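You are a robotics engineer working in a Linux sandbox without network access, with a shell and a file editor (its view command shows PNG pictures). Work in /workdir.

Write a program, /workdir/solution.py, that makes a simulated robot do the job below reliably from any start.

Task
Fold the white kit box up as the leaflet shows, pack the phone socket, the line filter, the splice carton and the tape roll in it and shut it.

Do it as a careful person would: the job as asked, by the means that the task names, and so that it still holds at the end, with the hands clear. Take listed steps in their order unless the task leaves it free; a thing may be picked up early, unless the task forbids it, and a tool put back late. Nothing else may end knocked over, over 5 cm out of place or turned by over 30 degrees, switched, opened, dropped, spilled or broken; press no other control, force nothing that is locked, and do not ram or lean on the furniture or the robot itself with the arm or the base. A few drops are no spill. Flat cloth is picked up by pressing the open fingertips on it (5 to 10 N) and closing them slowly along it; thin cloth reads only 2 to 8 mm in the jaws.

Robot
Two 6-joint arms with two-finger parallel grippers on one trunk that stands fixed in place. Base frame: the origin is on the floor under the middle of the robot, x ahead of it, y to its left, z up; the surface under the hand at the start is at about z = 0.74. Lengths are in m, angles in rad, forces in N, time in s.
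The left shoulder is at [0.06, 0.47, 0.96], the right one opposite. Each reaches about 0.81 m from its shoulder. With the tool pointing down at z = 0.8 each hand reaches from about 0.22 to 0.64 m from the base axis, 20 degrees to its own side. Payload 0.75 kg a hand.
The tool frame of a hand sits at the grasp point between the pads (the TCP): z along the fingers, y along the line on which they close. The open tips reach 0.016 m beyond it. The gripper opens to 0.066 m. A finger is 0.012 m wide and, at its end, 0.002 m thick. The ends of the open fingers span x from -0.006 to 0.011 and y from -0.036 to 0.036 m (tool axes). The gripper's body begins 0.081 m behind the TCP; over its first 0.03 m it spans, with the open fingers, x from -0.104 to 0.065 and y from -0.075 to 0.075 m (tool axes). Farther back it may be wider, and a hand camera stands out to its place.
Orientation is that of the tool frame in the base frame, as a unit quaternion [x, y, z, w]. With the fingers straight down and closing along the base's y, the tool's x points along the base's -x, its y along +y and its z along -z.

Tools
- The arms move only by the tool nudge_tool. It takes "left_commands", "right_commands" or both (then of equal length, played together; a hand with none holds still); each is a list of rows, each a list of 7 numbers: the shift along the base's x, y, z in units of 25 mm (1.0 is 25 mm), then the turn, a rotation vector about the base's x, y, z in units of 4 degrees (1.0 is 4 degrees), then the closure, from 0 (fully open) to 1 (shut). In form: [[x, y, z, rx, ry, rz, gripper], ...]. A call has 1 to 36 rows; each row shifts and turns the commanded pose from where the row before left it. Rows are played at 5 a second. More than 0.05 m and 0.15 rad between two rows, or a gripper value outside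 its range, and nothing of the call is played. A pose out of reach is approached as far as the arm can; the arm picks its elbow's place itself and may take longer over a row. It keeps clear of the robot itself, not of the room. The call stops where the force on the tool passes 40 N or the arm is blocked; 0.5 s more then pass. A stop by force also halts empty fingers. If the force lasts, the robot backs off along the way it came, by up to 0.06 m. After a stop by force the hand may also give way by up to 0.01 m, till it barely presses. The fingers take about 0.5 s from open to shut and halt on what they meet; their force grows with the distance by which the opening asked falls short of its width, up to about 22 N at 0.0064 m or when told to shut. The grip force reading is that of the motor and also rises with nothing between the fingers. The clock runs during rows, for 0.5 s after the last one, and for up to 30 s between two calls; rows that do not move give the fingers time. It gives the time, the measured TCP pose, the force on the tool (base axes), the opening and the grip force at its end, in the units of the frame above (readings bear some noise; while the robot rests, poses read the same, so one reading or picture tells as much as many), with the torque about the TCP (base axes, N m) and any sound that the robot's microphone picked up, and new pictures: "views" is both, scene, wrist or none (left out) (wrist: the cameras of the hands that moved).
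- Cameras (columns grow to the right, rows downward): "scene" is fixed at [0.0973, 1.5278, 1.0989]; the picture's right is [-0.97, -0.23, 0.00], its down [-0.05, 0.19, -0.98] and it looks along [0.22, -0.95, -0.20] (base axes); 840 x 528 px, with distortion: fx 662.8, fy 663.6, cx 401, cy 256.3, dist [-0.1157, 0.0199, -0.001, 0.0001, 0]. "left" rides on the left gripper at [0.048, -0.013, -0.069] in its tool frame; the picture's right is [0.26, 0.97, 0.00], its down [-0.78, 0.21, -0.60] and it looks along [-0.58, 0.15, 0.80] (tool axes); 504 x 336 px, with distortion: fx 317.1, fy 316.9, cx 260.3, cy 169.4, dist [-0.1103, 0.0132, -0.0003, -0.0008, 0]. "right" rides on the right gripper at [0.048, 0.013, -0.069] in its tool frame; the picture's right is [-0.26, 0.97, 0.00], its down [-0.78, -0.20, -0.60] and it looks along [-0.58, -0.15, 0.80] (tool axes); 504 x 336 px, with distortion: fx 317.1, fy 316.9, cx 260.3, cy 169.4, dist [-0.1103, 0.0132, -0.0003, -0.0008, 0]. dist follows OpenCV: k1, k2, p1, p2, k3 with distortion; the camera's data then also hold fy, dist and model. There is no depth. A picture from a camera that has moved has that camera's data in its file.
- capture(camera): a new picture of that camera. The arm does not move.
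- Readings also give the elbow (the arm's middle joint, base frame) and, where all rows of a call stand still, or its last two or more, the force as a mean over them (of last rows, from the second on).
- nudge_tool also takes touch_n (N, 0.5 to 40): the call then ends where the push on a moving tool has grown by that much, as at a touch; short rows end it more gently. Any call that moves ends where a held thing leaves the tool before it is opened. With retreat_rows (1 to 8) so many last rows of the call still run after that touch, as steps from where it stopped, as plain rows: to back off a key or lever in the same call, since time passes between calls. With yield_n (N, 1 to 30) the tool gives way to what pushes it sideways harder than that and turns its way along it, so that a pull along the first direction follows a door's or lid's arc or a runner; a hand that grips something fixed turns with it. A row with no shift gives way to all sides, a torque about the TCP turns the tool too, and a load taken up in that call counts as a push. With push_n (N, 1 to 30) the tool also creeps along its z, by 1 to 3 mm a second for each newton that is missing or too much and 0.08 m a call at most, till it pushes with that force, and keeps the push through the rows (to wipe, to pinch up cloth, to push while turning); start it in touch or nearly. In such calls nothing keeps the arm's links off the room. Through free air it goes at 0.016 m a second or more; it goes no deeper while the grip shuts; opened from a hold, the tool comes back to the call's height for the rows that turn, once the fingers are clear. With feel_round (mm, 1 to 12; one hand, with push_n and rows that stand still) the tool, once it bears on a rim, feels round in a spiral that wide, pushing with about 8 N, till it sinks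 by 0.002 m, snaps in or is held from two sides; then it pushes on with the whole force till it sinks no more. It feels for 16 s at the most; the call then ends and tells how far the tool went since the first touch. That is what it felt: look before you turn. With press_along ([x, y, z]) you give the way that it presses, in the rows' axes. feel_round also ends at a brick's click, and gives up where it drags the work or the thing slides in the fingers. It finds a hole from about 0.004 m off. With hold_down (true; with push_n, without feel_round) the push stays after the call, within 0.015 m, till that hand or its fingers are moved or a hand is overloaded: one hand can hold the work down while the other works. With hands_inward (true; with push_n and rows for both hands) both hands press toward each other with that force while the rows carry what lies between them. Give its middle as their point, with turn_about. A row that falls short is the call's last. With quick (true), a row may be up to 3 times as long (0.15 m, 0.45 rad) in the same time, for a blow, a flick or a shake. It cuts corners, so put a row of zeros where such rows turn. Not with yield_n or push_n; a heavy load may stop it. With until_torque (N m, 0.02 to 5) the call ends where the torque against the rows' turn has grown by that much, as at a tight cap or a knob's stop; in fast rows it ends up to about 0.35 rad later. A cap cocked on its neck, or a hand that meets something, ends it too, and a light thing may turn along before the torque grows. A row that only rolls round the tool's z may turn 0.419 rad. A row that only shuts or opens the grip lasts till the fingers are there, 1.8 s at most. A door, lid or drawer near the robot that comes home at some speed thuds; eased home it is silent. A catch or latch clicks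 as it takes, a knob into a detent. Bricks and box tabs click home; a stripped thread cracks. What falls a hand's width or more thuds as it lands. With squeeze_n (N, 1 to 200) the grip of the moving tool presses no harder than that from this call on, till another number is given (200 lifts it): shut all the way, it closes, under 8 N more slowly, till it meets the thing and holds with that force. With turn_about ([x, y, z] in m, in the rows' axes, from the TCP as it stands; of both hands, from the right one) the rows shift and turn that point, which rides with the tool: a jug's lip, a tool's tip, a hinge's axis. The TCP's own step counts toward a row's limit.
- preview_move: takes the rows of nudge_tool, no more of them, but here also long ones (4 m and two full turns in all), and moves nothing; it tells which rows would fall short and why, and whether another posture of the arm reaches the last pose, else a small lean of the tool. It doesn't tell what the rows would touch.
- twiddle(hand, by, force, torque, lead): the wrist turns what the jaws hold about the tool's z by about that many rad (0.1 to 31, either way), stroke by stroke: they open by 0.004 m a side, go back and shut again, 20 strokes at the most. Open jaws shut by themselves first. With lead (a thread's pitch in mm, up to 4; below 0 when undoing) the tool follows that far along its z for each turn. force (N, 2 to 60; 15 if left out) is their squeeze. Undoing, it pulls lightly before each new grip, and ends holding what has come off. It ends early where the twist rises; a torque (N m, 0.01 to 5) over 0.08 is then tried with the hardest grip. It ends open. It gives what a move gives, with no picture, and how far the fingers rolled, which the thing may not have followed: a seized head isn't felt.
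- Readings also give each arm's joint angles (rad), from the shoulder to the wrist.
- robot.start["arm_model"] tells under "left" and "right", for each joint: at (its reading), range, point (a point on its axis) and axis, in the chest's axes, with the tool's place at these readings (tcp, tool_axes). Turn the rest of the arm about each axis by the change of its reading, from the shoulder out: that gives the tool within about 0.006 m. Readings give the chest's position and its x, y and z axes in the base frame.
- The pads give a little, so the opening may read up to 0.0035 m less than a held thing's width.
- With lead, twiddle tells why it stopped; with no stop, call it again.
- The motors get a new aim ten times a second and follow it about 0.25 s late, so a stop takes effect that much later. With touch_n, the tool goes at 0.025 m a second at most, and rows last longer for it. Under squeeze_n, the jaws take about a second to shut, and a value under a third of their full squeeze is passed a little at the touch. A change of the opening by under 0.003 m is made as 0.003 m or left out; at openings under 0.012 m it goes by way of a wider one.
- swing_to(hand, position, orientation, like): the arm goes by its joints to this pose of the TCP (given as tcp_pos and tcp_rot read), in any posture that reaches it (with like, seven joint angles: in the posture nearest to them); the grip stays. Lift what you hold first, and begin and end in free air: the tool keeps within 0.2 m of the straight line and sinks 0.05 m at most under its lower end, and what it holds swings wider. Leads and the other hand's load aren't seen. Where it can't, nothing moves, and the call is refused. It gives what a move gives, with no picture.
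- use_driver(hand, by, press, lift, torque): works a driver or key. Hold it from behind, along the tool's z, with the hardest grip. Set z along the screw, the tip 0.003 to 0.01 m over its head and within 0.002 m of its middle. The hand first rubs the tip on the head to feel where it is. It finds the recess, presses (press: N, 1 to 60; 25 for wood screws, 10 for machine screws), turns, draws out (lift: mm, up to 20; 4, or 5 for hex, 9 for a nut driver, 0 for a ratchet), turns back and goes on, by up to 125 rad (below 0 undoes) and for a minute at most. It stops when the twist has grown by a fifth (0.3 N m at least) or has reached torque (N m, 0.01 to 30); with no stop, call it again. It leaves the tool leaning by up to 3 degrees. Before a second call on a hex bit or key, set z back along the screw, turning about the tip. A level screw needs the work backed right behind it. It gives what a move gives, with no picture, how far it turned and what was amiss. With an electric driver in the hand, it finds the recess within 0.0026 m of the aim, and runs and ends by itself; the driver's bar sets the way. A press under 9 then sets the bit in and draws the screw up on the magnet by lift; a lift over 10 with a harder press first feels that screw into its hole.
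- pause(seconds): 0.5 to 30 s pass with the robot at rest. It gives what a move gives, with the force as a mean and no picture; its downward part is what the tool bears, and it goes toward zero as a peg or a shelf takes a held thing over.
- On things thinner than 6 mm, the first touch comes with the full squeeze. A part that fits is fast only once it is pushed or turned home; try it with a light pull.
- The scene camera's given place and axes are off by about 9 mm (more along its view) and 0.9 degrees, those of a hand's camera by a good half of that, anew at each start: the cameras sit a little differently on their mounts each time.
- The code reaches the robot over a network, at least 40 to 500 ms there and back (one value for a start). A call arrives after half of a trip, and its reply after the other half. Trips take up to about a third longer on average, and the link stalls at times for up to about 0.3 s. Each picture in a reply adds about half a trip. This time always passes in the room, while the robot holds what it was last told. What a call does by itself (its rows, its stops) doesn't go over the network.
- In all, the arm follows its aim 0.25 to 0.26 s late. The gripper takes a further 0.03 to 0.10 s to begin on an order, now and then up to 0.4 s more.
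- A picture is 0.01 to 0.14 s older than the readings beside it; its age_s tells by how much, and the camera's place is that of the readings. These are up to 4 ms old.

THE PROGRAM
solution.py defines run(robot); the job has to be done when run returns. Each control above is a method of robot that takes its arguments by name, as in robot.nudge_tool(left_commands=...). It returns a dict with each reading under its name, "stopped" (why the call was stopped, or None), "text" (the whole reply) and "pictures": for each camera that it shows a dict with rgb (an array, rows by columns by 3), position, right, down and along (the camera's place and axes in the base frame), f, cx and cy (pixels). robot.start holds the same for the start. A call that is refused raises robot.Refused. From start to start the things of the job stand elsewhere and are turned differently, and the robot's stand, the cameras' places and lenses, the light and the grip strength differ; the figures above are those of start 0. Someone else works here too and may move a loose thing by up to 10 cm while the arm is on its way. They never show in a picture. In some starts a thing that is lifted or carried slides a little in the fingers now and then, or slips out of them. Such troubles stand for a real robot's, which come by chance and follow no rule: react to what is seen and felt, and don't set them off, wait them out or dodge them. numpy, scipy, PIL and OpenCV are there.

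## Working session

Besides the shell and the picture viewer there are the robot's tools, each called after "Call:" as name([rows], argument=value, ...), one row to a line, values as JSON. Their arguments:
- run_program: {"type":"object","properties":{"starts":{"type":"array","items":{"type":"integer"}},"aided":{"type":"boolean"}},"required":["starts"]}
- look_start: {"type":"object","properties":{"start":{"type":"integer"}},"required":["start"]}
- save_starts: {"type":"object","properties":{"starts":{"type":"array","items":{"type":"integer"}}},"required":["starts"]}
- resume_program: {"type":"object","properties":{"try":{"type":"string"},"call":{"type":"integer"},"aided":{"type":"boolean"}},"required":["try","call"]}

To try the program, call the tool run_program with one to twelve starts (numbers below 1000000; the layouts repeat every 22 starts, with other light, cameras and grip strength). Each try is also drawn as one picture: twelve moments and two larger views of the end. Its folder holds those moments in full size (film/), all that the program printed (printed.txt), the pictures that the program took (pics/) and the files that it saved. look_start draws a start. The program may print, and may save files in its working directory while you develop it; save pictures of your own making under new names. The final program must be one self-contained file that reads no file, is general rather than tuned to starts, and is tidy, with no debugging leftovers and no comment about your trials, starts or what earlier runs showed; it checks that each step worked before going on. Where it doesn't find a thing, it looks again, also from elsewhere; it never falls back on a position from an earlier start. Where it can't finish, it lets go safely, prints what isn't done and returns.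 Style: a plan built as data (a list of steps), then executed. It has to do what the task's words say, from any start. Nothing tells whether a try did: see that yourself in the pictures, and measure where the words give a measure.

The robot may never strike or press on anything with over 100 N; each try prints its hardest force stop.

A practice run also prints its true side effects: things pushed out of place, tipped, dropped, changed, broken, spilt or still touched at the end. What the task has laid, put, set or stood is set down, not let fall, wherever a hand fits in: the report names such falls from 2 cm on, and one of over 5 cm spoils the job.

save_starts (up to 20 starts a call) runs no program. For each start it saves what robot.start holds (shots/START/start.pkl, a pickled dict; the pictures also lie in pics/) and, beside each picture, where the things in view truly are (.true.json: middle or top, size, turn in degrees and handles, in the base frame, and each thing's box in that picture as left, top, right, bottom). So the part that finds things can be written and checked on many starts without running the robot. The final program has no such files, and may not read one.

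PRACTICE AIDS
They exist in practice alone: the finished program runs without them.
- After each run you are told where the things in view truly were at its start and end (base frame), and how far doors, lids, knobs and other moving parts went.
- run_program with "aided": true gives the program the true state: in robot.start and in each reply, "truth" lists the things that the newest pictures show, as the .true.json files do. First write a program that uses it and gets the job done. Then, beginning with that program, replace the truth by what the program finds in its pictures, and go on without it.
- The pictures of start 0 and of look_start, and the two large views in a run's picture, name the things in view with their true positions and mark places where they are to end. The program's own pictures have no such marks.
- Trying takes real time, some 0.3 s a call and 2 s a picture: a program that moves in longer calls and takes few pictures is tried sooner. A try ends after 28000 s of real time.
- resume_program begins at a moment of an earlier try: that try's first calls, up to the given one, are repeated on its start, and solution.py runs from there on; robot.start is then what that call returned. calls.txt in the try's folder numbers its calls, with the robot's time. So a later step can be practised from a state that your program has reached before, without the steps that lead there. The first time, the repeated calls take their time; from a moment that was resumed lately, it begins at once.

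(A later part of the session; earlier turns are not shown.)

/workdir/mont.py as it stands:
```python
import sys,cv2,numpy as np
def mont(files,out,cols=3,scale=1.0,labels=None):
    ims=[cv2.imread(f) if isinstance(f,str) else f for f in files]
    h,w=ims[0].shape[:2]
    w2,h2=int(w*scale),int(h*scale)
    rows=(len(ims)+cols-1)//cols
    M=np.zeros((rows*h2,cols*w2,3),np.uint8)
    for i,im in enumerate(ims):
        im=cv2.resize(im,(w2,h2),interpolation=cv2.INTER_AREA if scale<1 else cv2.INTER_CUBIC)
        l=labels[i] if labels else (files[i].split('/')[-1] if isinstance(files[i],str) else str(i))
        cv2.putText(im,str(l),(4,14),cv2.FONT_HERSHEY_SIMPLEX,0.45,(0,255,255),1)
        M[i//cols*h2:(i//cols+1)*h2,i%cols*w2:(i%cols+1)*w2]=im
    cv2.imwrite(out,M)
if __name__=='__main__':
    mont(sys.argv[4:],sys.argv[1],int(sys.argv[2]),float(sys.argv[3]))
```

View /workdir/v/a.png

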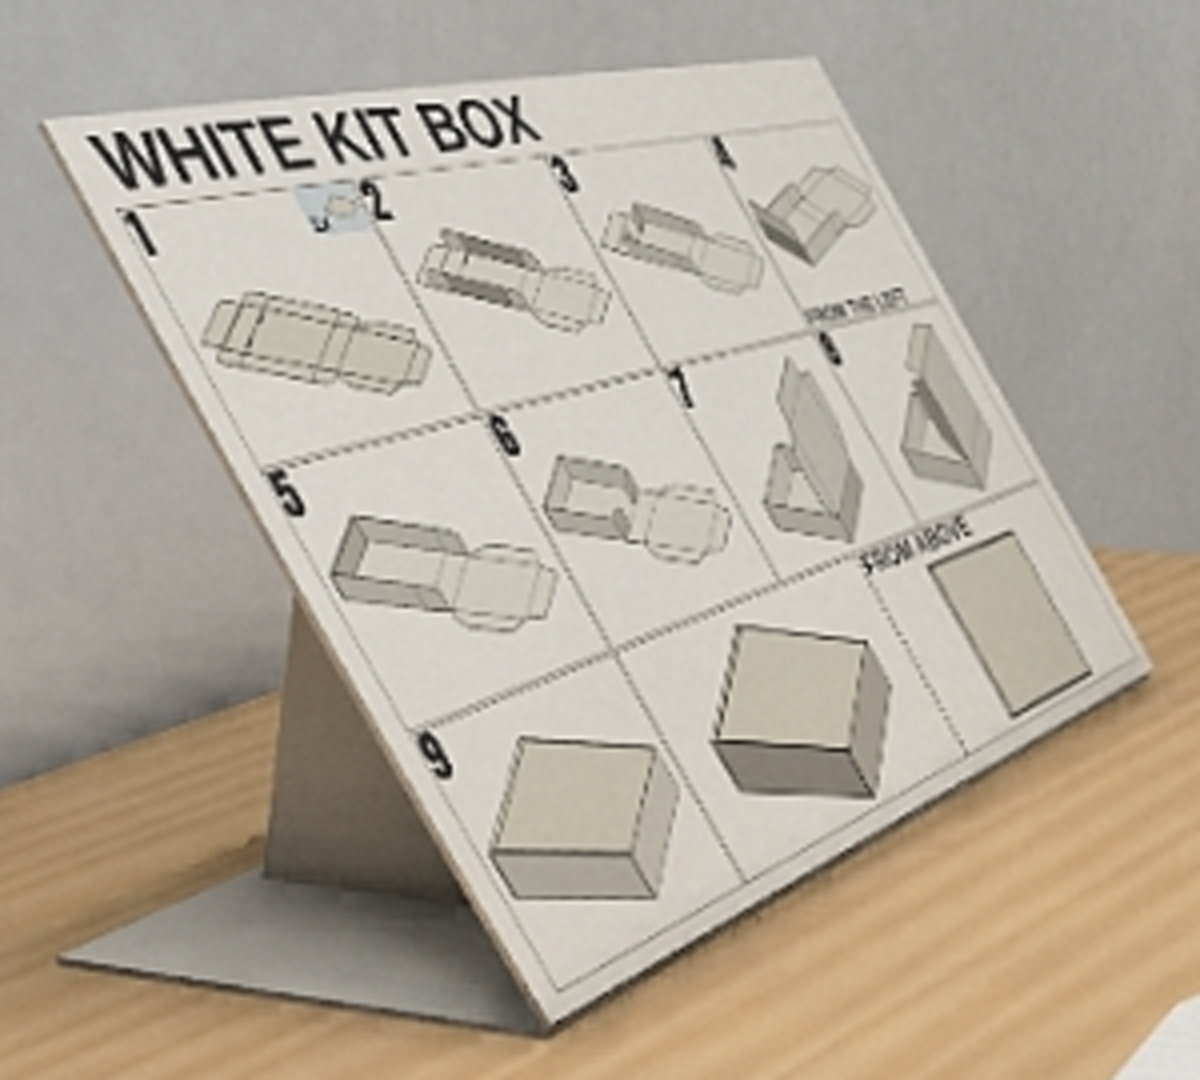

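View /workdir/v/b.png

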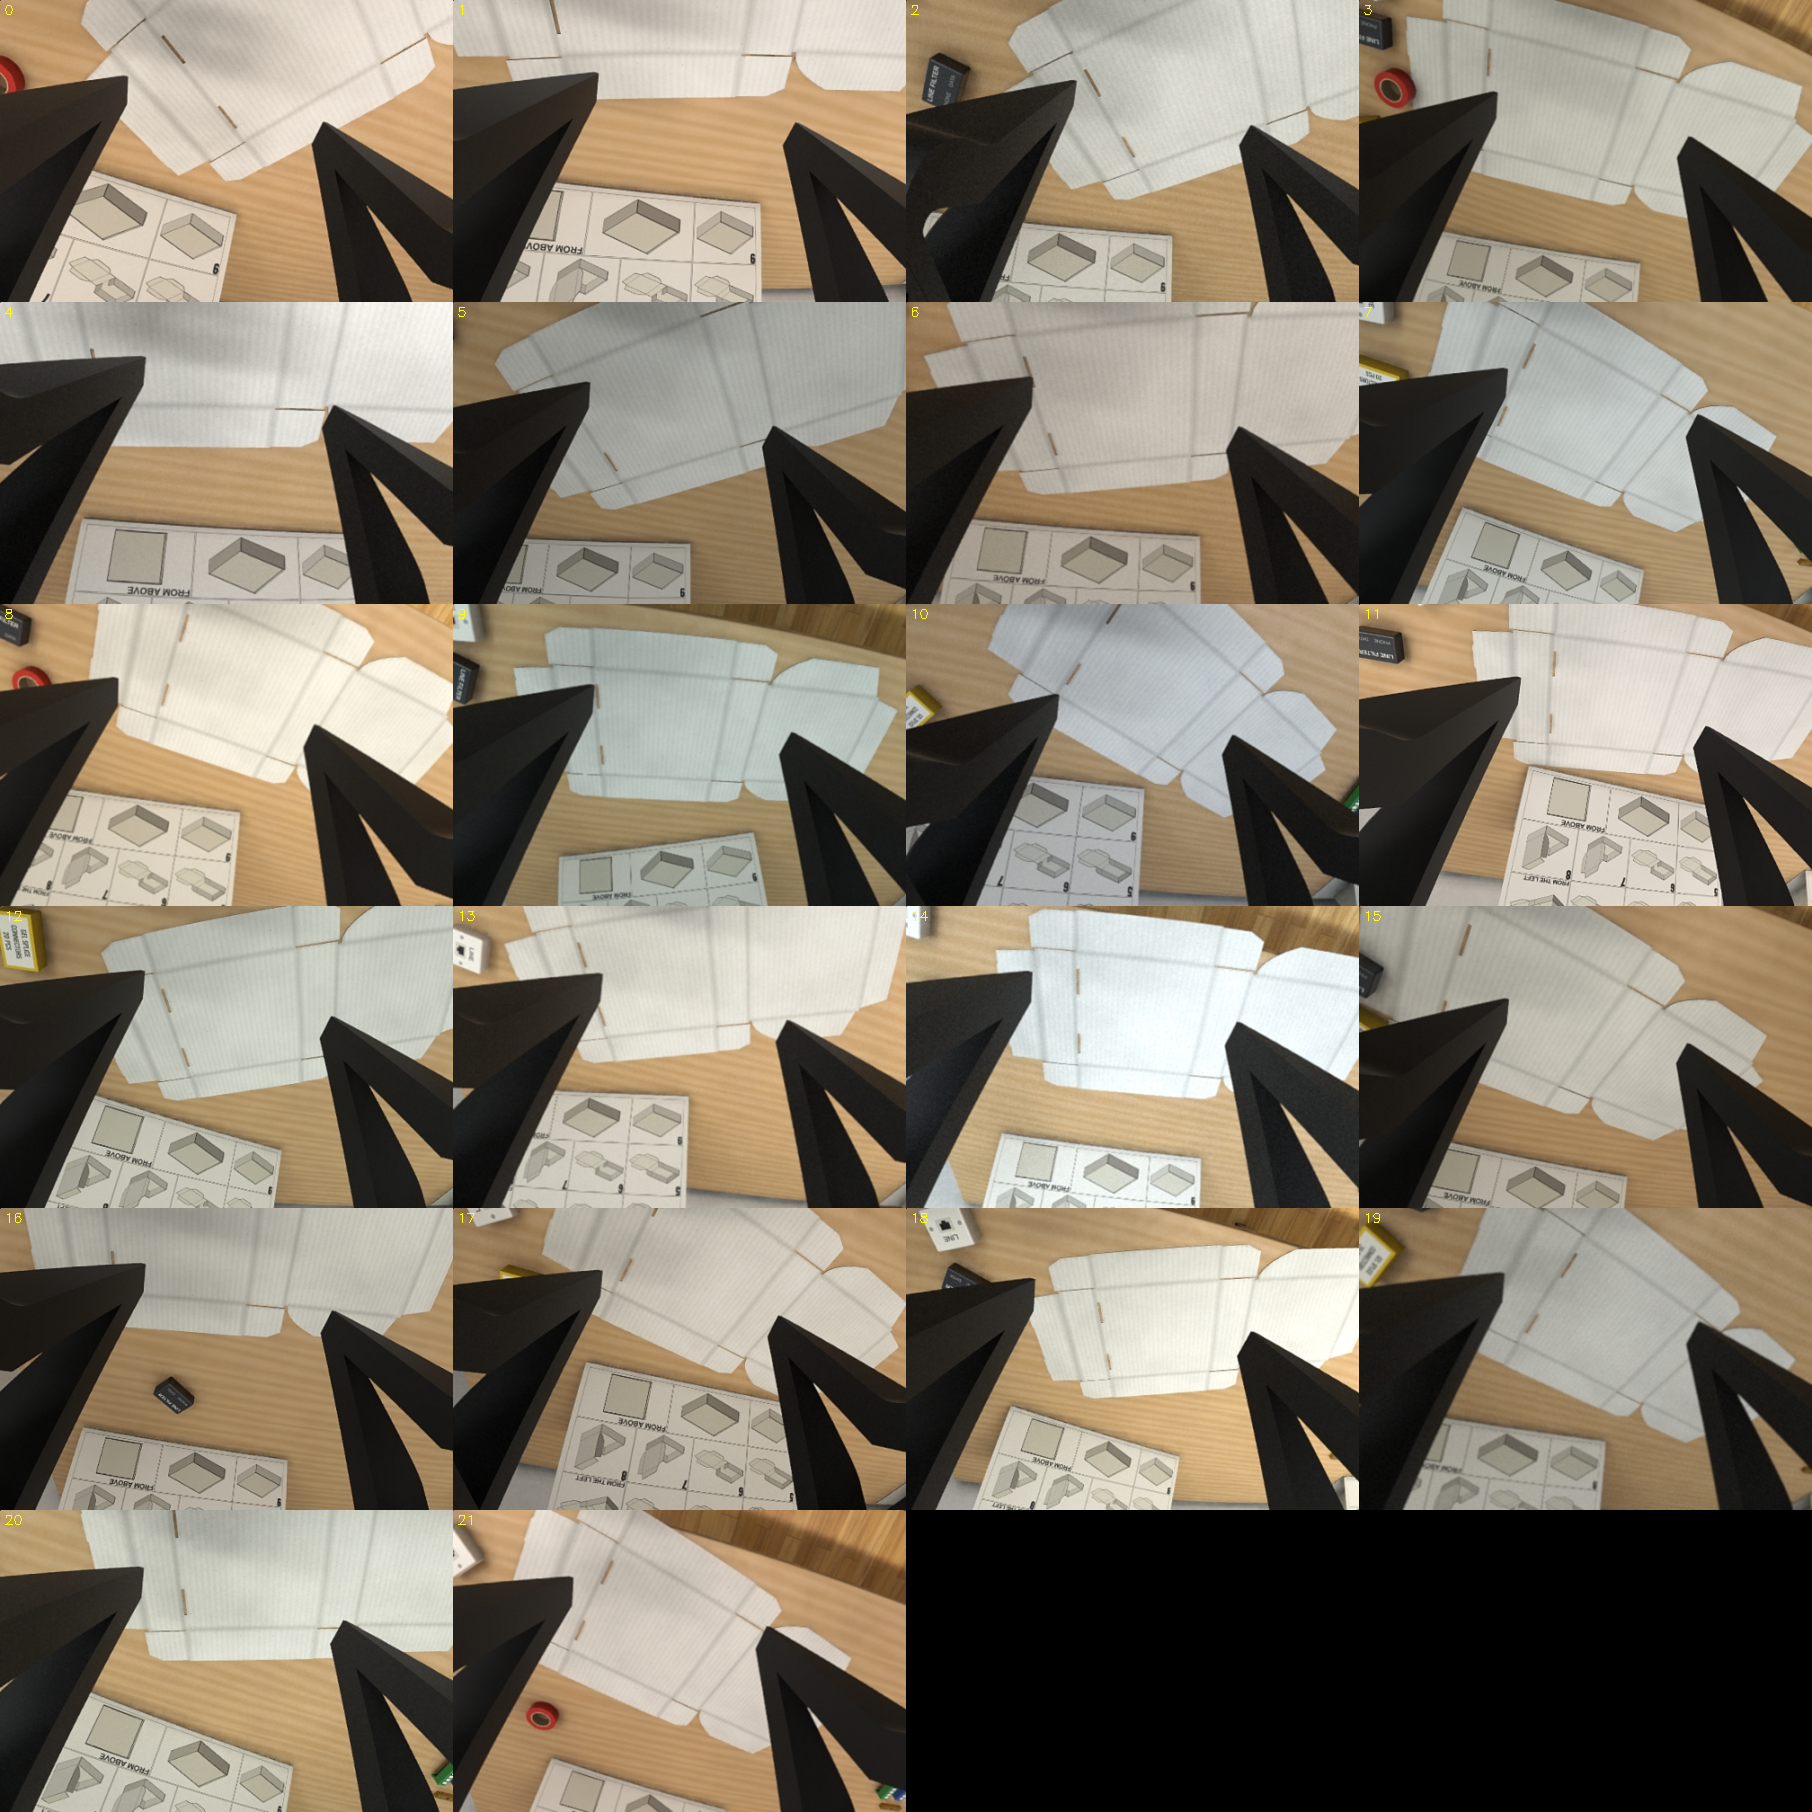

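```bash
cd /workdir; cat > geo.py <<'E'
import json,glob,numpy as np,collections
acc=collections.defaultdict(list)
for i in range(22):
    th={}
    for f in glob.glob(f'shots/{i}/pics/*.true.json'):
        for t in json.load(open(f))['things']: th[t['name']]=t
    b=th['white kit box']; c=np.array(b['centre'])
    # yaw from fit
    yaw=np.radians(b['yaw'])
    if 'white kit box back wall' in th and 'white kit box inner wall' in th:
        d=np.array(th['white kit box back wall']['centre'])-np.array(th['white kit box inner wall']['centre'])
        yaw=np.arctan2(d[1],d[0])-np.pi/2
    R=np.array([[np.cos(yaw),-np.sin(yaw),0],[np.sin(yaw),np.cos(yaw),0],[0,0,1]])
    for n,t in th.items():
        if n.startswith('white kit box'):
            for k in('centre','pivot','top'):
                if k in t: acc[n,k].append(R.T@(np.array(t[k])-c)*1000)
            if 'handles' in t: acc[n,'handle'].append(R.T@(np.array(t['handles'][0])-c)*1000)
            if 'axis' in t: acc[n,'axis'].append(R.T@np.array(t['axis']))
            if 'shut_open' in t: acc[n,'so'].append(t['shut_open'])
    if i>=20: print(i,[(n,t.get('centre'),t.get('yaw')) for n,t in th.items() if 'size' in t])
for k in sorted(acc): print(k,np.round(np.mean(acc[k],0),1),np.round(np.std(acc[k],0),1),len(acc[k]))
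E
python3 geo.py
cat > solution.py <<'E'
import numpy as np
from scipy.spatial.transform import Rotation as Rot
def run(robot):
    s=robot.start
    def look(hand,pos,along,name):
        # put tool so that camera looks along 'along' with picture upright
        along=np.array(along,float); along/=np.linalg.norm(along)
        sg=1 if hand=='left' else -1
        C=np.array([[0.26*sg,0.97,0],[-0.78,0.21*sg,-0.6],[-0.58,0.15*sg,0.8]]).T
        right=np.cross(along,[0,0,1]); right/=np.linalg.norm(right); right=-right
        down=np.cross(along,right)
        W=np.array([right,down,along]).T
        R=Rot.from_matrix(W@np.linalg.inv(C))
        p=np.array(pos)-R.apply([0.048,-0.013*sg,-0.069])
        try:
            r=robot.swing_to(hand=hand,position=list(p),orientation=list(R.as_quat()))
            print(r['text'])
            robot.capture(camera=hand)
        except robot.Refused as e: print('refused',e)
    robot.nudge_tool(left_commands=[[0,0,0,0,0,0,0]])
    look('left',[0.45,0.15,1.02],[1,0,-0.55],'a')
    look('left',[0.52,0.20,1.0],[1,0,-0.5],'a')
    look('left',[0.52,0.10,1.0],[1,0,-0.5],'a')
    look('left',[0.52,0.0,1.0],[1,0,-0.5],'a')
    look('left',[0.52,0.20,0.93],[1,0,-0.4],'a')
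    look('left',[0.52,0.10,0.93],[1,0,-0.4],'a')
    look('left',[0.42,0.2,1.2],[0.1,0,-1],'a')
    look('left',[0.42,0.35,1.1],[0.1,0,-1],'a')
    look('left',[0.42,0.1,1.1],[0.1,0,-1],'a')
E
```

```text
20 [('white kit box', [0.377, 0.114, 0.741], 20.0), ('phone socket', [0.33, -0.223, 0.752], 110.0), ('white kit box inside', None, 20.0), ('line filter', [0.624, -0.271, 0.751], 91.0), ('splice carton', [0.492, -0.256, 0.752], 21.0), ('tape roll', [0.578, -0.119, 0.749], 158.0)]
21 [('white kit box', [0.435, 0.016, 0.741], -16.0), ('phone socket', [0.378, -0.263, 0.752], -141.0), ('white kit box inside', None, -16.0), ('line filter', [0.631, -0.226, 0.751], 150.0), ('splice carton', [0.48, -0.278, 0.752], -98.0), ('tape roll', [0.644, -0.137, 0.749], -65.0)]
('white kit box', 'centre') [0. 0. 0.] [0. 0. 0.] 22
('white kit box back wall', 'axis') [1. 0. 0.] [0. 0. 0.] 22
('white kit box back wall', 'centre') [  0.  120.6   0. ] [0.3 0.3 0. ] 22
('white kit box back wall', 'pivot') [ 0.1 94.6  0. ] [0.4 0.4 0. ] 22
('white kit box back wall', 'so') [90.  0.] [0. 0.] 22
('white kit box front wall', 'axis') [-1. -0.  0.] [0. 0. 0.] 22
('white kit box front wall', 'centre') [   0.2 -120.7    0. ] [0.6 0.4 0. ] 22
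('white kit box front wall', 'pivot') [  0.2 -94.5   0. ] [0.5 0.4 0. ] 22
('white kit box front wall', 'so') [90.  0.] [0. 0.] 22
('white kit box inner wall', 'axis') [-1.  0.  0.] [0. 0. 0.] 20
('white kit box inner wall', 'centre') [   0.  -176.9    0. ] [0.3 0.4 0. ] 20
('white kit box inner wall', 'handle') [   0.  -194.7    0. ] [0.6 0.3 0. ] 20
('white kit box inner wall', 'pivot') [   0.  -151.4    0. ] [0.6 0.4 0. ] 20
('white kit box inner wall', 'so') [90.  0.] [0. 0.] 20
('white kit box inside', 'top') [0.1 1.2 1. ] [0.4 0.4 0. ] 22
('white kit box left back ear', 'axis') [1. 0. 0.] [0. 0. 0.] 22
('white kit box left back ear', 'centre') [-116.6  120.1    0. ] [0.4 0.4 0. ] 22
('white kit box left back ear', 'handle') [-106.1  141.1    0. ] [0.5 0.5 0. ] 22
('white kit box left back ear', 'pivot') [-117.5   92.1    0. ] [0.4 0.3 0. ] 22
('white kit box left back ear', 'so') [90.  0.] [0. 0.] 22
('white kit box left front ear', 'axis') [-1. -0.  0.] [0. 0. 0.] 22
('white kit box left front ear', 'centre') [-116.6 -121.4    0. ] [0.6 0.4 0. ] 22
('white kit box left front ear', 'handle') [-105.8 -144.2    0. ] [0.6 0.5 0. ] 22
('white kit box left front ear', 'pivot') [-117.3  -92.1    0. ] [0.6 0.4 0. ] 22
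('white kit box left front ear', 'so') [90.  0.] [0. 0.] 22
('white kit box left lid wing', 'axis') [-0.  1.  0.] [0. 0. 0.] 12
('white kit box left lid wing', 'centre') [-108.5  241.4    0. ] [0.7 0.4 0. ] 12
('white kit box left lid wing', 'handle') [-124.6  253.9    0. ] [0.8 0.5 0. ] 12
('white kit box left lid wing', 'pivot') [-87.5 238.    0. ] [0.7 0.4 0. ] 12
('white kit box left lid wing', 'so') [90.  0.] [0. 0.] 12
('white kit box left side', 'axis') [-0.  1.  0.] [0. 0. 0.] 22
('white kit box left side', 'centre') [-117.   -0.    0.] [0.4 0.5 0. ] 22
('white kit box left side', 'pivot') [-90.9  -0.    0. ] [0.4 0.3 0. ] 22
('white kit box left side', 'so') [90.  0.] [0. 0.] 22
('white kit box lid', 'axis') [1. 0. 0.] [0. 0. 0.] 9
('white kit box lid', 'centre') [ -0.3 237.7   0. ] [0.7 0.4 0. ] 9
('white kit box lid', 'pivot') [ -0.2 146.8   0. ] [0.6 0.3 0. ] 9
('white kit box lid', 'so') [90.  0.] [0. 0.] 9
('white kit box right back ear', 'axis') [1. 0. 0.] [0. 0. 0.] 12
('white kit box right back ear', 'centre') [116.7 120.1   0. ] [0.3 0.6 0. ] 12
('white kit box right back ear', 'handle') [112.5 141.3   0. ] [0.5 0.4 0. ] 12
('white kit box right back ear', 'pivot') [117.5  92.5   0. ] [0.3 0.5 0. ] 12
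('white kit box right back ear', 'so') [90.  0.] [0. 0.] 12
('white kit box right front ear', 'axis') [-1.  0.  0.] [0. 0. 0.] 13
('white kit box right front ear', 'centre') [ 116.8 -121.6    0. ] [0.3 0.4 0. ] 13
('white kit box right front ear', 'handle') [ 112.6 -144.3    0. ] [0.4 0.5 0. ] 13
('white kit box right front ear', 'pivot') [117.5 -92.2   0. ] [0.5 0.3 0. ] 13
('white kit box right front ear', 'so') [90.  0.] [0. 0.] 13
('white kit box right side', 'axis') [ 0. -1.  0.] [0. 0. 0.] 20
('white kit box right side', 'centre') [1.172e+02 1.000e-01 0.000e+00] [0.3 0.4 0. ] 20
('white kit box right side', 'pivot') [90.9 -0.   0. ] [0.4 0.4 0. ] 20
('white kit box right side', 'so') [90.  0.] [0. 0.] 20
('white kit box wall top', 'axis') [-1. -0.  0.] [0. 0. 0.] 22
('white kit box wall top', 'centre') [   0.2 -149.1    0. ] [0.7 0.5 0. ] 22
('white kit box wall top', 'pivot') [   0.2 -146.5    0. ] [0.5 0.3 0. ] 22
('white kit box wall top', 'so') [90.  0.] [0. 0.] 22
```

Call:
run_program(starts=[4], aided=true)

```text
start 4: the program ran to its end; ended at 13 s after 16 calls; force stops 0; side effects: none; picture: runs/003_start4/film.png
truly, at the start (base frame, m): white kit box middle [0.393, 0.123, 0.741], turned 7.0 degrees; phone socket middle [0.303, -0.153, 0.752], turned -78.0 degrees; white kit box inside top [0.393, 0.124, 0.742], turned 7.0 degrees; line filter middle [0.388, -0.164, 0.751], turned 77.0 degrees; splice carton middle [0.464, -0.142, 0.752], turned -90.0 degrees; tape roll middle [0.576, -0.137, 0.749], turned -141.0 degrees; white kit box back wall middle [0.378, 0.243, 0.741], turned to -0.0 degrees (shut 90.0, open 0.0); white kit box right side middle [0.509, 0.138, 0.741], turned to 0.0 degrees (shut 90.0,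 open 0.0); white kit box left side middle [0.277, 0.108, 0.741], turned to 0.0 degrees (shut 90.0, open 0.0); white kit box right back ear middle [0.494, 0.257, 0.741], turned to 0.0 degrees (shut 90.0, open 0.0); white kit box left back ear middle [0.262, 0.228, 0.741], turned to 0.0 degrees (shut 90.0, open 0.0); white kit box front wall middle [0.408, 0.003, 0.741], turned to -0.0 degrees (shut 90.0, open 0.0); white kit box wall top middle [0.412, -0.025, 0.741], turned to -0.0 degrees (shut 90.0, open 0.0); white kit box right front ear middle [0.524, 0.017, 0.741], turned to -0.0 degrees (shut 90.0, open 0.0); white kit box left front ear middle [0.292, -0.012, 0.741], turned to -0.0 degrees (shut 90.0, open 0.0); white kit box lid middle [0.363, 0.359, 0.741], turned to 0.0 degrees (shut 90.0, open 0.0)
truly, at the end (base frame, m): white kit box middle [0.393, 0.123, 0.741], turned 7.0 degrees; phone socket middle [0.303, -0.153, 0.752], turned -78.0 degrees; white kit box inside top [0.393, 0.124, 0.742], turned 7.0 degrees; line filter middle [0.388, -0.164, 0.751], turned 77.0 degrees; splice carton middle [0.464, -0.142, 0.752], turned -90.0 degrees; tape roll middle [0.576, -0.137, 0.749], turned -141.0 degrees; white kit box right lid wing middle [0.47, 0.376, 0.741], turned to 0.0 degrees (shut 90.0, open 0.0); white kit box lid middle [0.363, 0.359, 0.741], turned to 0.0 degrees (shut 90.0, open 0.0); white kit box right back ear middle [0.494, 0.257, 0.741], turned to 0.0 degrees (shut 90.0, open 0.0); white kit box back wall middle [0.378, 0.243, 0.741], turned to -0.0 degrees (shut 90.0, open 0.0); white kit box lid flap middle [0.349, 0.471, 0.741], turned to 0.0 degrees (shut 90.0, open 0.0); white kit box left lid wing middle [0.255, 0.349, 0.741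], turned to 0.0 degrees (shut 90.0, open 0.0); white kit box inner wall middle [0.415, -0.053, 0.741], turned to -0.0 degrees (shut 90.0, open 0.0); white kit box left front ear middle [0.292, -0.012, 0.741], turned to -0.0 degrees (shut 90.0, open 0.0); white kit box left back ear middle [0.262, 0.228, 0.741], turned to 0.0 degrees (shut 90.0, open 0.0); white kit box wall top middle [0.412, -0.025, 0.741], turned to -0.0 degrees (shut 90.0, open 0.0)
truly, parts that move: white kit box back wall turns from 90 (shut) to 0 (open) degrees: -0 at the start, -0 to -0 on the way, -0 at the end; white kit box right side turns from 90 (shut) to 0 (open) degrees: 0 at the start, 0 to 0 on the way, 0 at the end; white kit box left side turns from 90 (shut) to 0 (open) degrees: 0 at the start, 0 to 0 on the way, 0 at the end; white kit box right back ear turns from 90 (shut) to 0 (open) degrees: 0 at the start, 0 to 0 on the way, 0 at the end; white kit box left back ear turns from 90 (shut) to 0 (open) degrees: 0 at the start, 0 to 0 on the way, 0 at the end; white kit box front wall turns from 90 (shut) to 0 (open) degrees: -0 at the start, -0 to -0 on the way, -0 at the end; white kit box wall top turns from 90 (shut) to 0 (open) degrees: -0 at the start, -0 to -0 on the way, -0 at the end; white kit box right front ear turns from 90 (shut) to 0 (open) degrees: -0 at the start, -0 to -0 on the way, -0 at the end
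ripper_force: 0.1
right_joint angles: [0.881, 0.159, 0.0, 1.454, 0.0, 1.552, 0.876]
right_elbow: [0.1269, -0.3882, 1.247]
chest position: [0.0, -0.0002, 0.96]
chest axes: [[1.0, 0.0, 0.0], [0.0, 1.0, 0.0], [0.0, 0.0, 1.0]]
refused it found no way there; nothing moved
time_s: 8.3
left_tcp_pos: [0.5958, 0.1999, 0.8761]
left_tcp_rot: [0.129, 0.958, 0.042, 0.251]
left_force: [11.1, -6.9, -1.6]
left_ft_torque: [0.06, 0.05, -0.03]
left_opening: 0.066
left_gripper_force: 0.0
left_joint angles: [0.559, 0.681, 0.0, 1.25, -0.389, 0.81, 0.503]
left_elbow: [0.2591, 0.3451, 1.156]
right_tcp_pos: [0.3154, -0.16, 1.035]
right_tcp_rot: [-0.002, 1.0, -0.008, -0.007]
right_force: [-1.1, -0.7, -0.3]
right_ft_torque: [0.1, -0.01, 0.05]
right_opening: 0.066
right_gripper_force: 0.1
right_joint angles: [0.881, 0.159, 0.0, 1.454, 0.0, 1.552, 0.876]
right_elbow: [0.1281, -0.388, 1.2469]
chest position: [0.0, -0.0002, 0.96]
chest axes: [[1.0, 0.0, 0.0], [0.0, 1.0, 0.0], [0.0, 0.0, 1.0]]
time_s: 10.2
left_tcp_pos: [0.5937, 0.1019, 0.8829]
left_tcp_rot: [0.131, 0.957, 0.041, 0.256]
left_force: [-12.8, 10.7, -0.7]
left_ft_torque: [-0.06, 0.01, -0.09]
left_opening: 0.066
left_gripper_force: 0.1
left_joint angles: [0.707, 0.911, 0.0, 0.798, -0.393, 1.063, 0.564]
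left_elbow: [0.268, 0.2919, 1.0969]
right_tcp_pos: [0.3154, -0.16, 1.035]
right_tcp_rot: [-0.002, 1.0, -0.008, -0.007]
right_force: [-1.2, -1.9, -0.7]
right_ft_torque: [0.05, -0.01, 0.03]
right_opening: 0.066
right_gripper_force: 0.1
right_joint angles: [0.881, 0.159, 0.0, 1.452, 0.0, 1.552, 0.876]
right_elbow: [0.1281, -0.388, 1.2469]
chest position: [0.0, -0.0002, 0.96]
chest axes: [[1.0, 0.0, 0.0], [0.0, 1.0, 0.0], [0.0, 0.0, 1.0]]
refused it found no way there; nothing moved
time_s: 12.7
left_tcp_pos: [0.429, 0.3495, 1.0021]
left_tcp_rot: [0.122, 0.952, -0.03, -0.277]
left_force: [10.8, -3.9, 0.5]
left_ft_torque: [0.12, -0.12, 0.1]
left_opening: 0.066
left_gripper_force: 0.1
left_joint angles: [0.251, 0.487, 0.0, 1.173, 0.138, 2.032, 0.023]
left_elbow: [0.2473, 0.4221, 1.1969]
right_tcp_pos: [0.3154, -0.1599, 1.035]
right_tcp_rot: [-0.002, 1.0, -0.008, -0.006]
right_force: [-1.3, -1.7, -1.4]
right_ft_torque: [0.05, 0.0, 0.02]
right_opening: 0.066
right_gripper_force: 0.0
right_joint angles: [0.881, 0.159, 0.0, 1.452, 0.0, 1.552, 0.876]
right_elbow: [0.1281, -0.388, 1.2469]
chest position: [0.0, -0.0002, 0.96]
chest axes: [[1.0, 0.0001, 0.0], [-0.0001, 1.0, 0.0], [0.0, 0.0, 1.0]]
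refused it found no way there; nothing moved
```

```bash
cd /workdir; ls -R runs/003_start4 | head -60; cat runs/003_start4/calls.txt; python3 -c "
from mont import *
import glob
f=sorted(glob.glob('runs/003_start4/pics/*left.png'))
mont([cv2.imread(x)[::-1,::-1].copy() for x in f],'v/a.png',2,1.8,f)
"
```

```text
runs/003_start4:
calls.txt
film
film.png
pics
printed.txt
solution.py

runs/003_start4/film:
00_0s.png
01_0s.png
02_6s.png
03_6s.png
04_6s.png
05_6s.png
06_13s.png
07_13s.png
08_13s.png
09_13s.png
10_13s.png
11_13s.png

runs/003_start4/pics:
000_left.json
000_left.png
000_right.json
000_right.png
000_scene.json
000_scene.png
003_left.json
003_left.png
005_left.json
005_left.png
008_left.json
008_left.png
011_left.json
011_left.png
013_left.json
013_left.png
017_left.json
017_left.png
1 0.8 s nudge_tool
2 2.1 s swing_to
3 2.4 s capture
4 3.6 s swing_to
5 3.8 s capture
6 5.7 s swing_to
7 5.9 s capture
8 8.3 s swing_to
9 8.6 s capture
10 10.2 s swing_to
11 10.4 s capture
12 12.7 s swing_to
13 12.9 s capture
```

View /workdir/v/a.png

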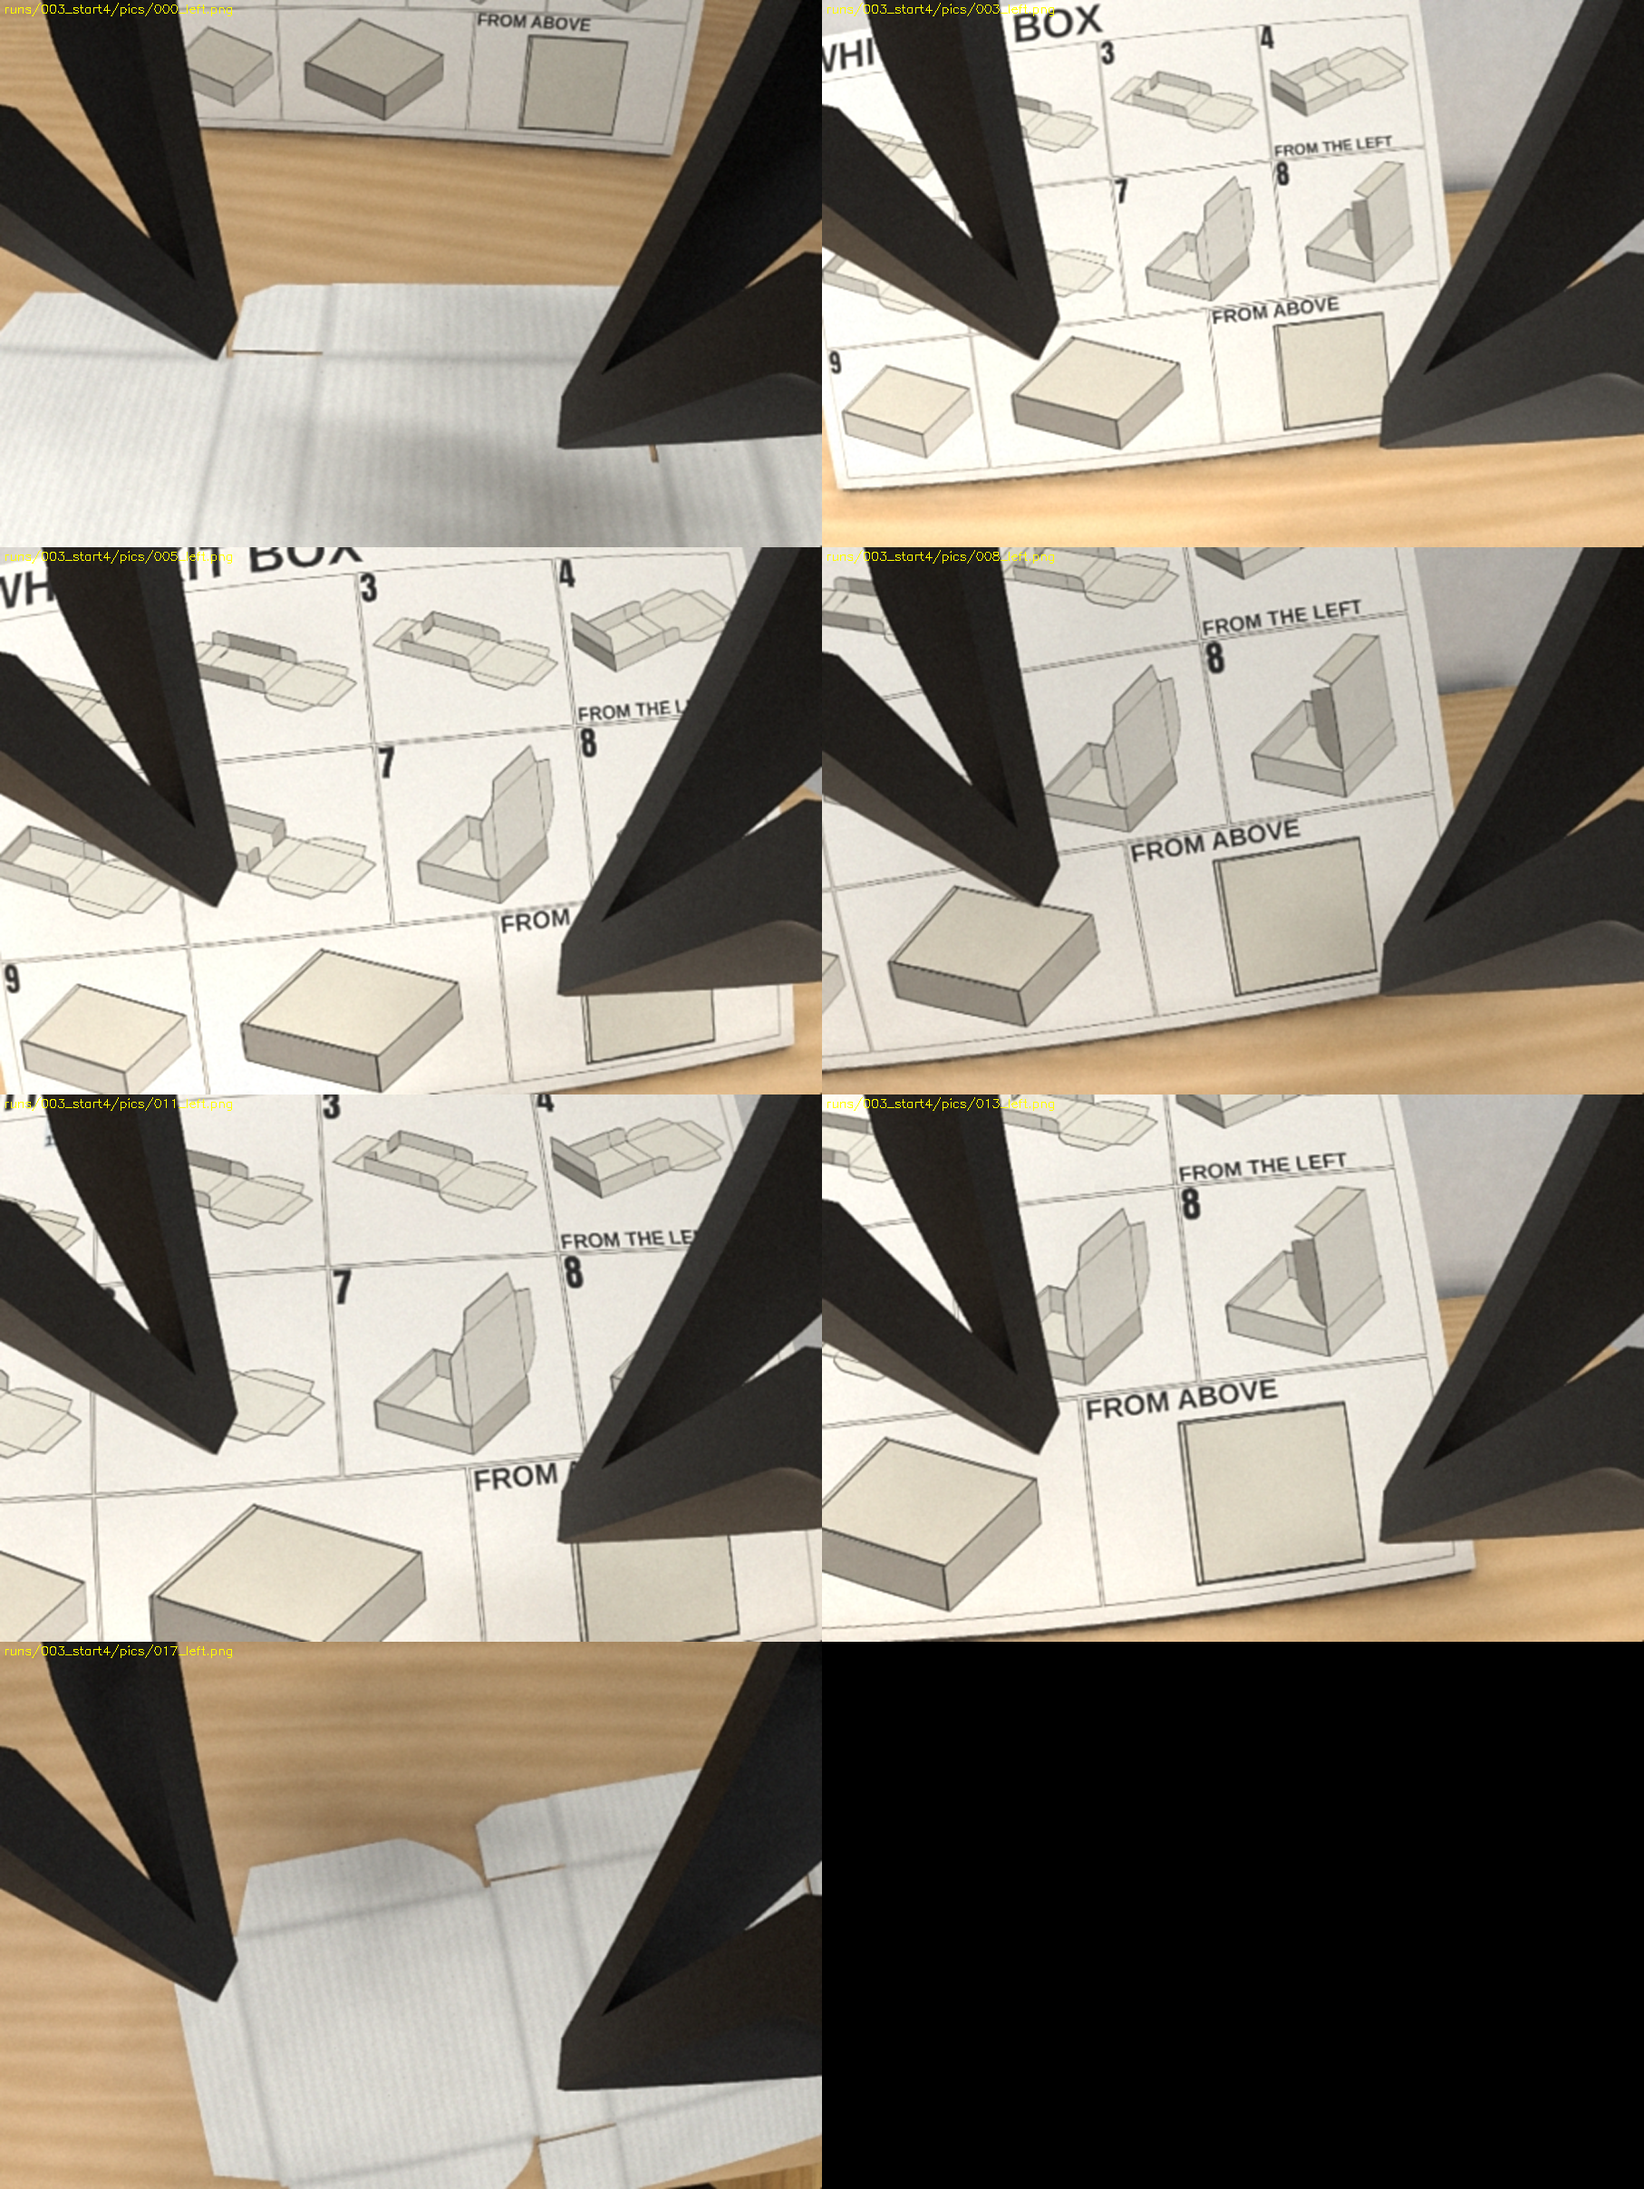

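View /workdir/runs/003_start4/film.png

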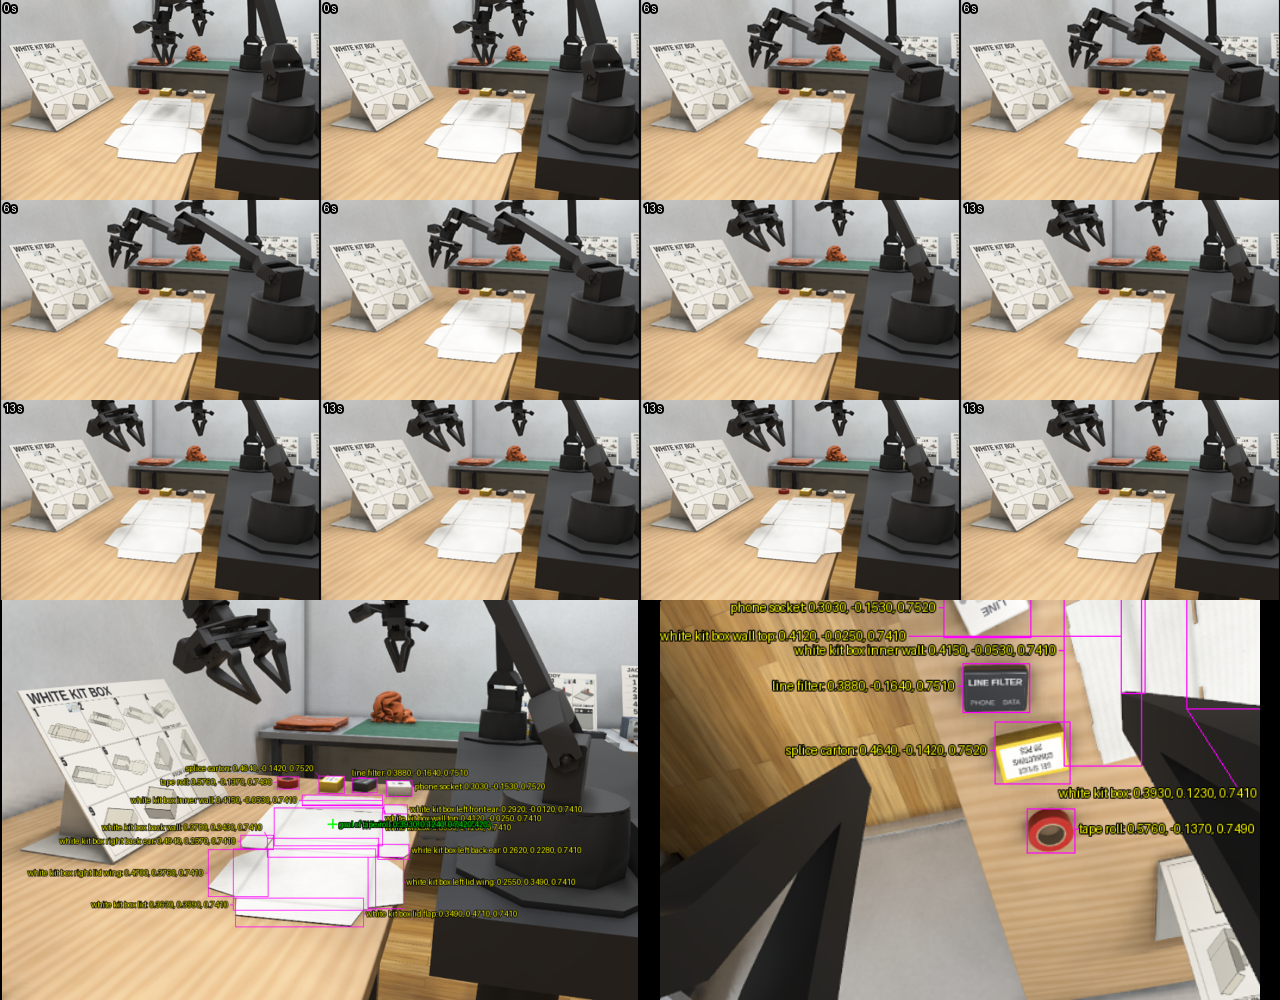

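```bash
cd /workdir
mkdir -p dev; cat > dev/base.py <<'E'
import pickle, time
import numpy as np
from scipy.spatial.transform import Rotation as Rot

def pose(p, R):
    T=np.eye(4); T[:3,:3]=R; T[:3,3]=p; return T
def rotv(v): return Rot.from_rotvec(v).as_matrix()
def logr(R): return Rot.from_matrix(R).as_rotvec()
def unit(v):
    v=np.asarray(v,float); return v/np.linalg.norm(v)
DOWN=np.diag([-1.,1,-1])
def Rz(d): return rotv([0,0,np.radians(d)])
def Rx(d): return rotv([np.radians(d),0,0])
def Ry(d): return rotv([0,np.radians(d),0])

class Log:
    def __init__(s,robot):
        s.r=robot; s.log=[('start',{},robot.start)]; s.start=robot.start; s.Refused=robot.Refused
    def __getattr__(s,n):
        f=getattr(s.r,n)
        def g(**k):
            t=time.time(); r=f(**k); r['wall']=time.time()-t; s.log.append((n,k,r)); return r
        return g
    def save(s): pickle.dump(s.log,open('log.pkl','wb'))

class Bot:
    def __init__(s,robot):
        s.r=robot; s.last=robot.start
        s.cmd={h:s.meas(h) for h in('left','right')}
        s.grip={h:1-s.last[h+'_opening']/0.066 for h in('left','right')}
    def meas(s,h): return pose(s.last[h+'_tcp_pos'],Rot.from_quat(s.last[h+'_tcp_rot']).as_matrix())
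    def rows(s,h,path):
        rows=[]; T=s.cmd[h]
        for U,g in path:
            rows.append(list((U[:3,3]-T[:3,3])/0.025)+list(np.degrees(logr(U[:3,:3]@T[:3,:3].T))/4)+[float(np.clip(g,0,1))]); T=U
        return rows
    def line(s,A,B,g0,g1,n):
        w=logr(B[:3,:3]@A[:3,:3].T)
        return [(pose(A[:3,3]+(B[:3,3]-A[:3,3])*k/n,rotv(w*k/n)@A[:3,:3]),g0+(g1-g0)*k/n) for k in range(1,n+1)]
    def play(s,paths,**kw):
        n=max(len(p) for p in paths.values())
        paths={h:p+[p[-1]]*(n-len(p)) for h,p in paths.items()}
        for i in range(0,n,36):
            a={h+'_commands':s.rows(h,p[i:i+36]) for h,p in paths.items()}
            k=dict(kw)
            if i+36<n: k.pop('views',None)
            s.last=s.r.nudge_tool(**a,**k)
            for h,p in paths.items(): s.cmd[h],s.grip[h]=p[i:i+36][-1]
            if s.last['stopped']:
                print('STOPPED',s.last['stopped'])
                for h in paths: s.cmd[h]=s.meas(h)
                break
        return s.last
    def go(s,h,T,g=None,step=0.03,n=None,**kw):
        g=s.grip[h] if g is None else g
        A=s.cmd[h]
        n=n or int(max(1,np.ceil(np.linalg.norm(T[:3,3]-A[:3,3])/step),np.ceil(np.linalg.norm(logr(T[:3,:3]@A[:3,:3].T))/0.12)))
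        return s.play({h:s.line(A,T,s.grip[h],g,n)},**kw)
    def show(s,h,tag=''):
        M=s.meas(h); C=s.cmd[h]
        print(tag,h,'t',s.last['time_s'],'pos',np.round(M[:3,3]*1000,1),'m-c',np.round((M[:3,3]-C[:3,3])*1000,1),'rot',np.round(np.degrees(logr(M[:3,:3]@C[:3,:3].T)),1),'F',s.last[h+'_force'],'op',s.last[h+'_opening'])
    def angles(s,r=None):
        r=r or s.last
        t=r.get('truth') or []
        if isinstance(t,dict): t=t['things']
        return {x['name'][14:]:x['now'] for x in t if 'now' in x}

def run(robot):
    L=Log(robot)
    try: main(L)
    finally: L.save()
E
cat > dev/e1.py <<'E'
def main(robot):
    b=Bot(robot); h='left'
    import os; print(os.getcwd())
    T=pose([0.42,0.1,0.9],DOWN)
    b.last=robot.swing_to(hand=h,position=list(T[:3,3]),orientation=[0,1,0,0]); b.cmd[h]=T; b.show(h,'swing')
    for i in range(3): b.go(h,T); b.show(h,'zero')
    for ax in range(3):
        for d in [1,1,1,1,2,2,2,5,-1,-1,-1,-1,-2,-2,-2,-5]:
            U=b.cmd[h].copy(); U[ax,3]+=d/1000; b.go(h,U); b.show(h,f'ax{ax} {d}')
    r=robot.pause(seconds=2); b.last=r; b.show(h,'pause'); print(r['text'])
    for g in [0,0.25,0.5,0.75,1,0]:
        b.go(h,b.cmd[h],g=g,n=1,views='wrist'); b.show(h,f'g{g}')
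    for p,R in [([0.42,0.1,1.0],DOWN),([0.42,0.0,0.9],DOWN),([0.42,-0.05,0.85],Rx(-20)@DOWN),([0.48,-0.08,0.8],Rz(-90)@Ry(-20)@DOWN),([0.40,0.1,0.95],Rz(-90)@DOWN),([0.40,0.25,0.95],Rz(-90)@DOWN),([0.40,0.3,0.95],Ry(20)@DOWN),([0.40,0.4,0.85],Ry(20)@DOWN),([0.40,0.3,0.85],Ry(20)@DOWN),([0.40,0.2,0.85],Ry(20)@DOWN),([0.40,0.2,0.95],Rz(90)@DOWN),([0.35,0.2,0.85],Rz(0)@DOWN),([0.35,0.05,0.85],Rz(0)@DOWN)]:
        b.go(h,pose(p,R),views='wrist'); b.show(h,'look')
    b.go(h,pose([0.42,0.1,0.78],DOWN),g=1); b.show(h,'above')
    for i in range(14):
        U=b.cmd[h].copy(); U[2,3]-=0.003; b.go(h,U); b.show(h,'down')
    print(b.last['text'])
    robot.capture(camera='left')
    b.go(h,pose([0.42,0.1,0.8],DOWN),g=1); b.show(h,'above')
    b.go(h,pose([0.42,0.1,0.72],DOWN),g=1,step=0.005,touch_n=3); b.show(h,'touch'); print(b.last['text'])
    for i in range(3): b.go(h,b.cmd[h]); b.show(h,'zero')
    b.go(h,b.cmd[h],n=10,push_n=5); b.show(h,'push'); print(b.last['text'])
    b.go(h,pose([0.42,0.1,0.8],DOWN),g=1); b.show(h,'above')
E
cat dev/base.py dev/e1.py > solution.py
```

```text
(no output)
```

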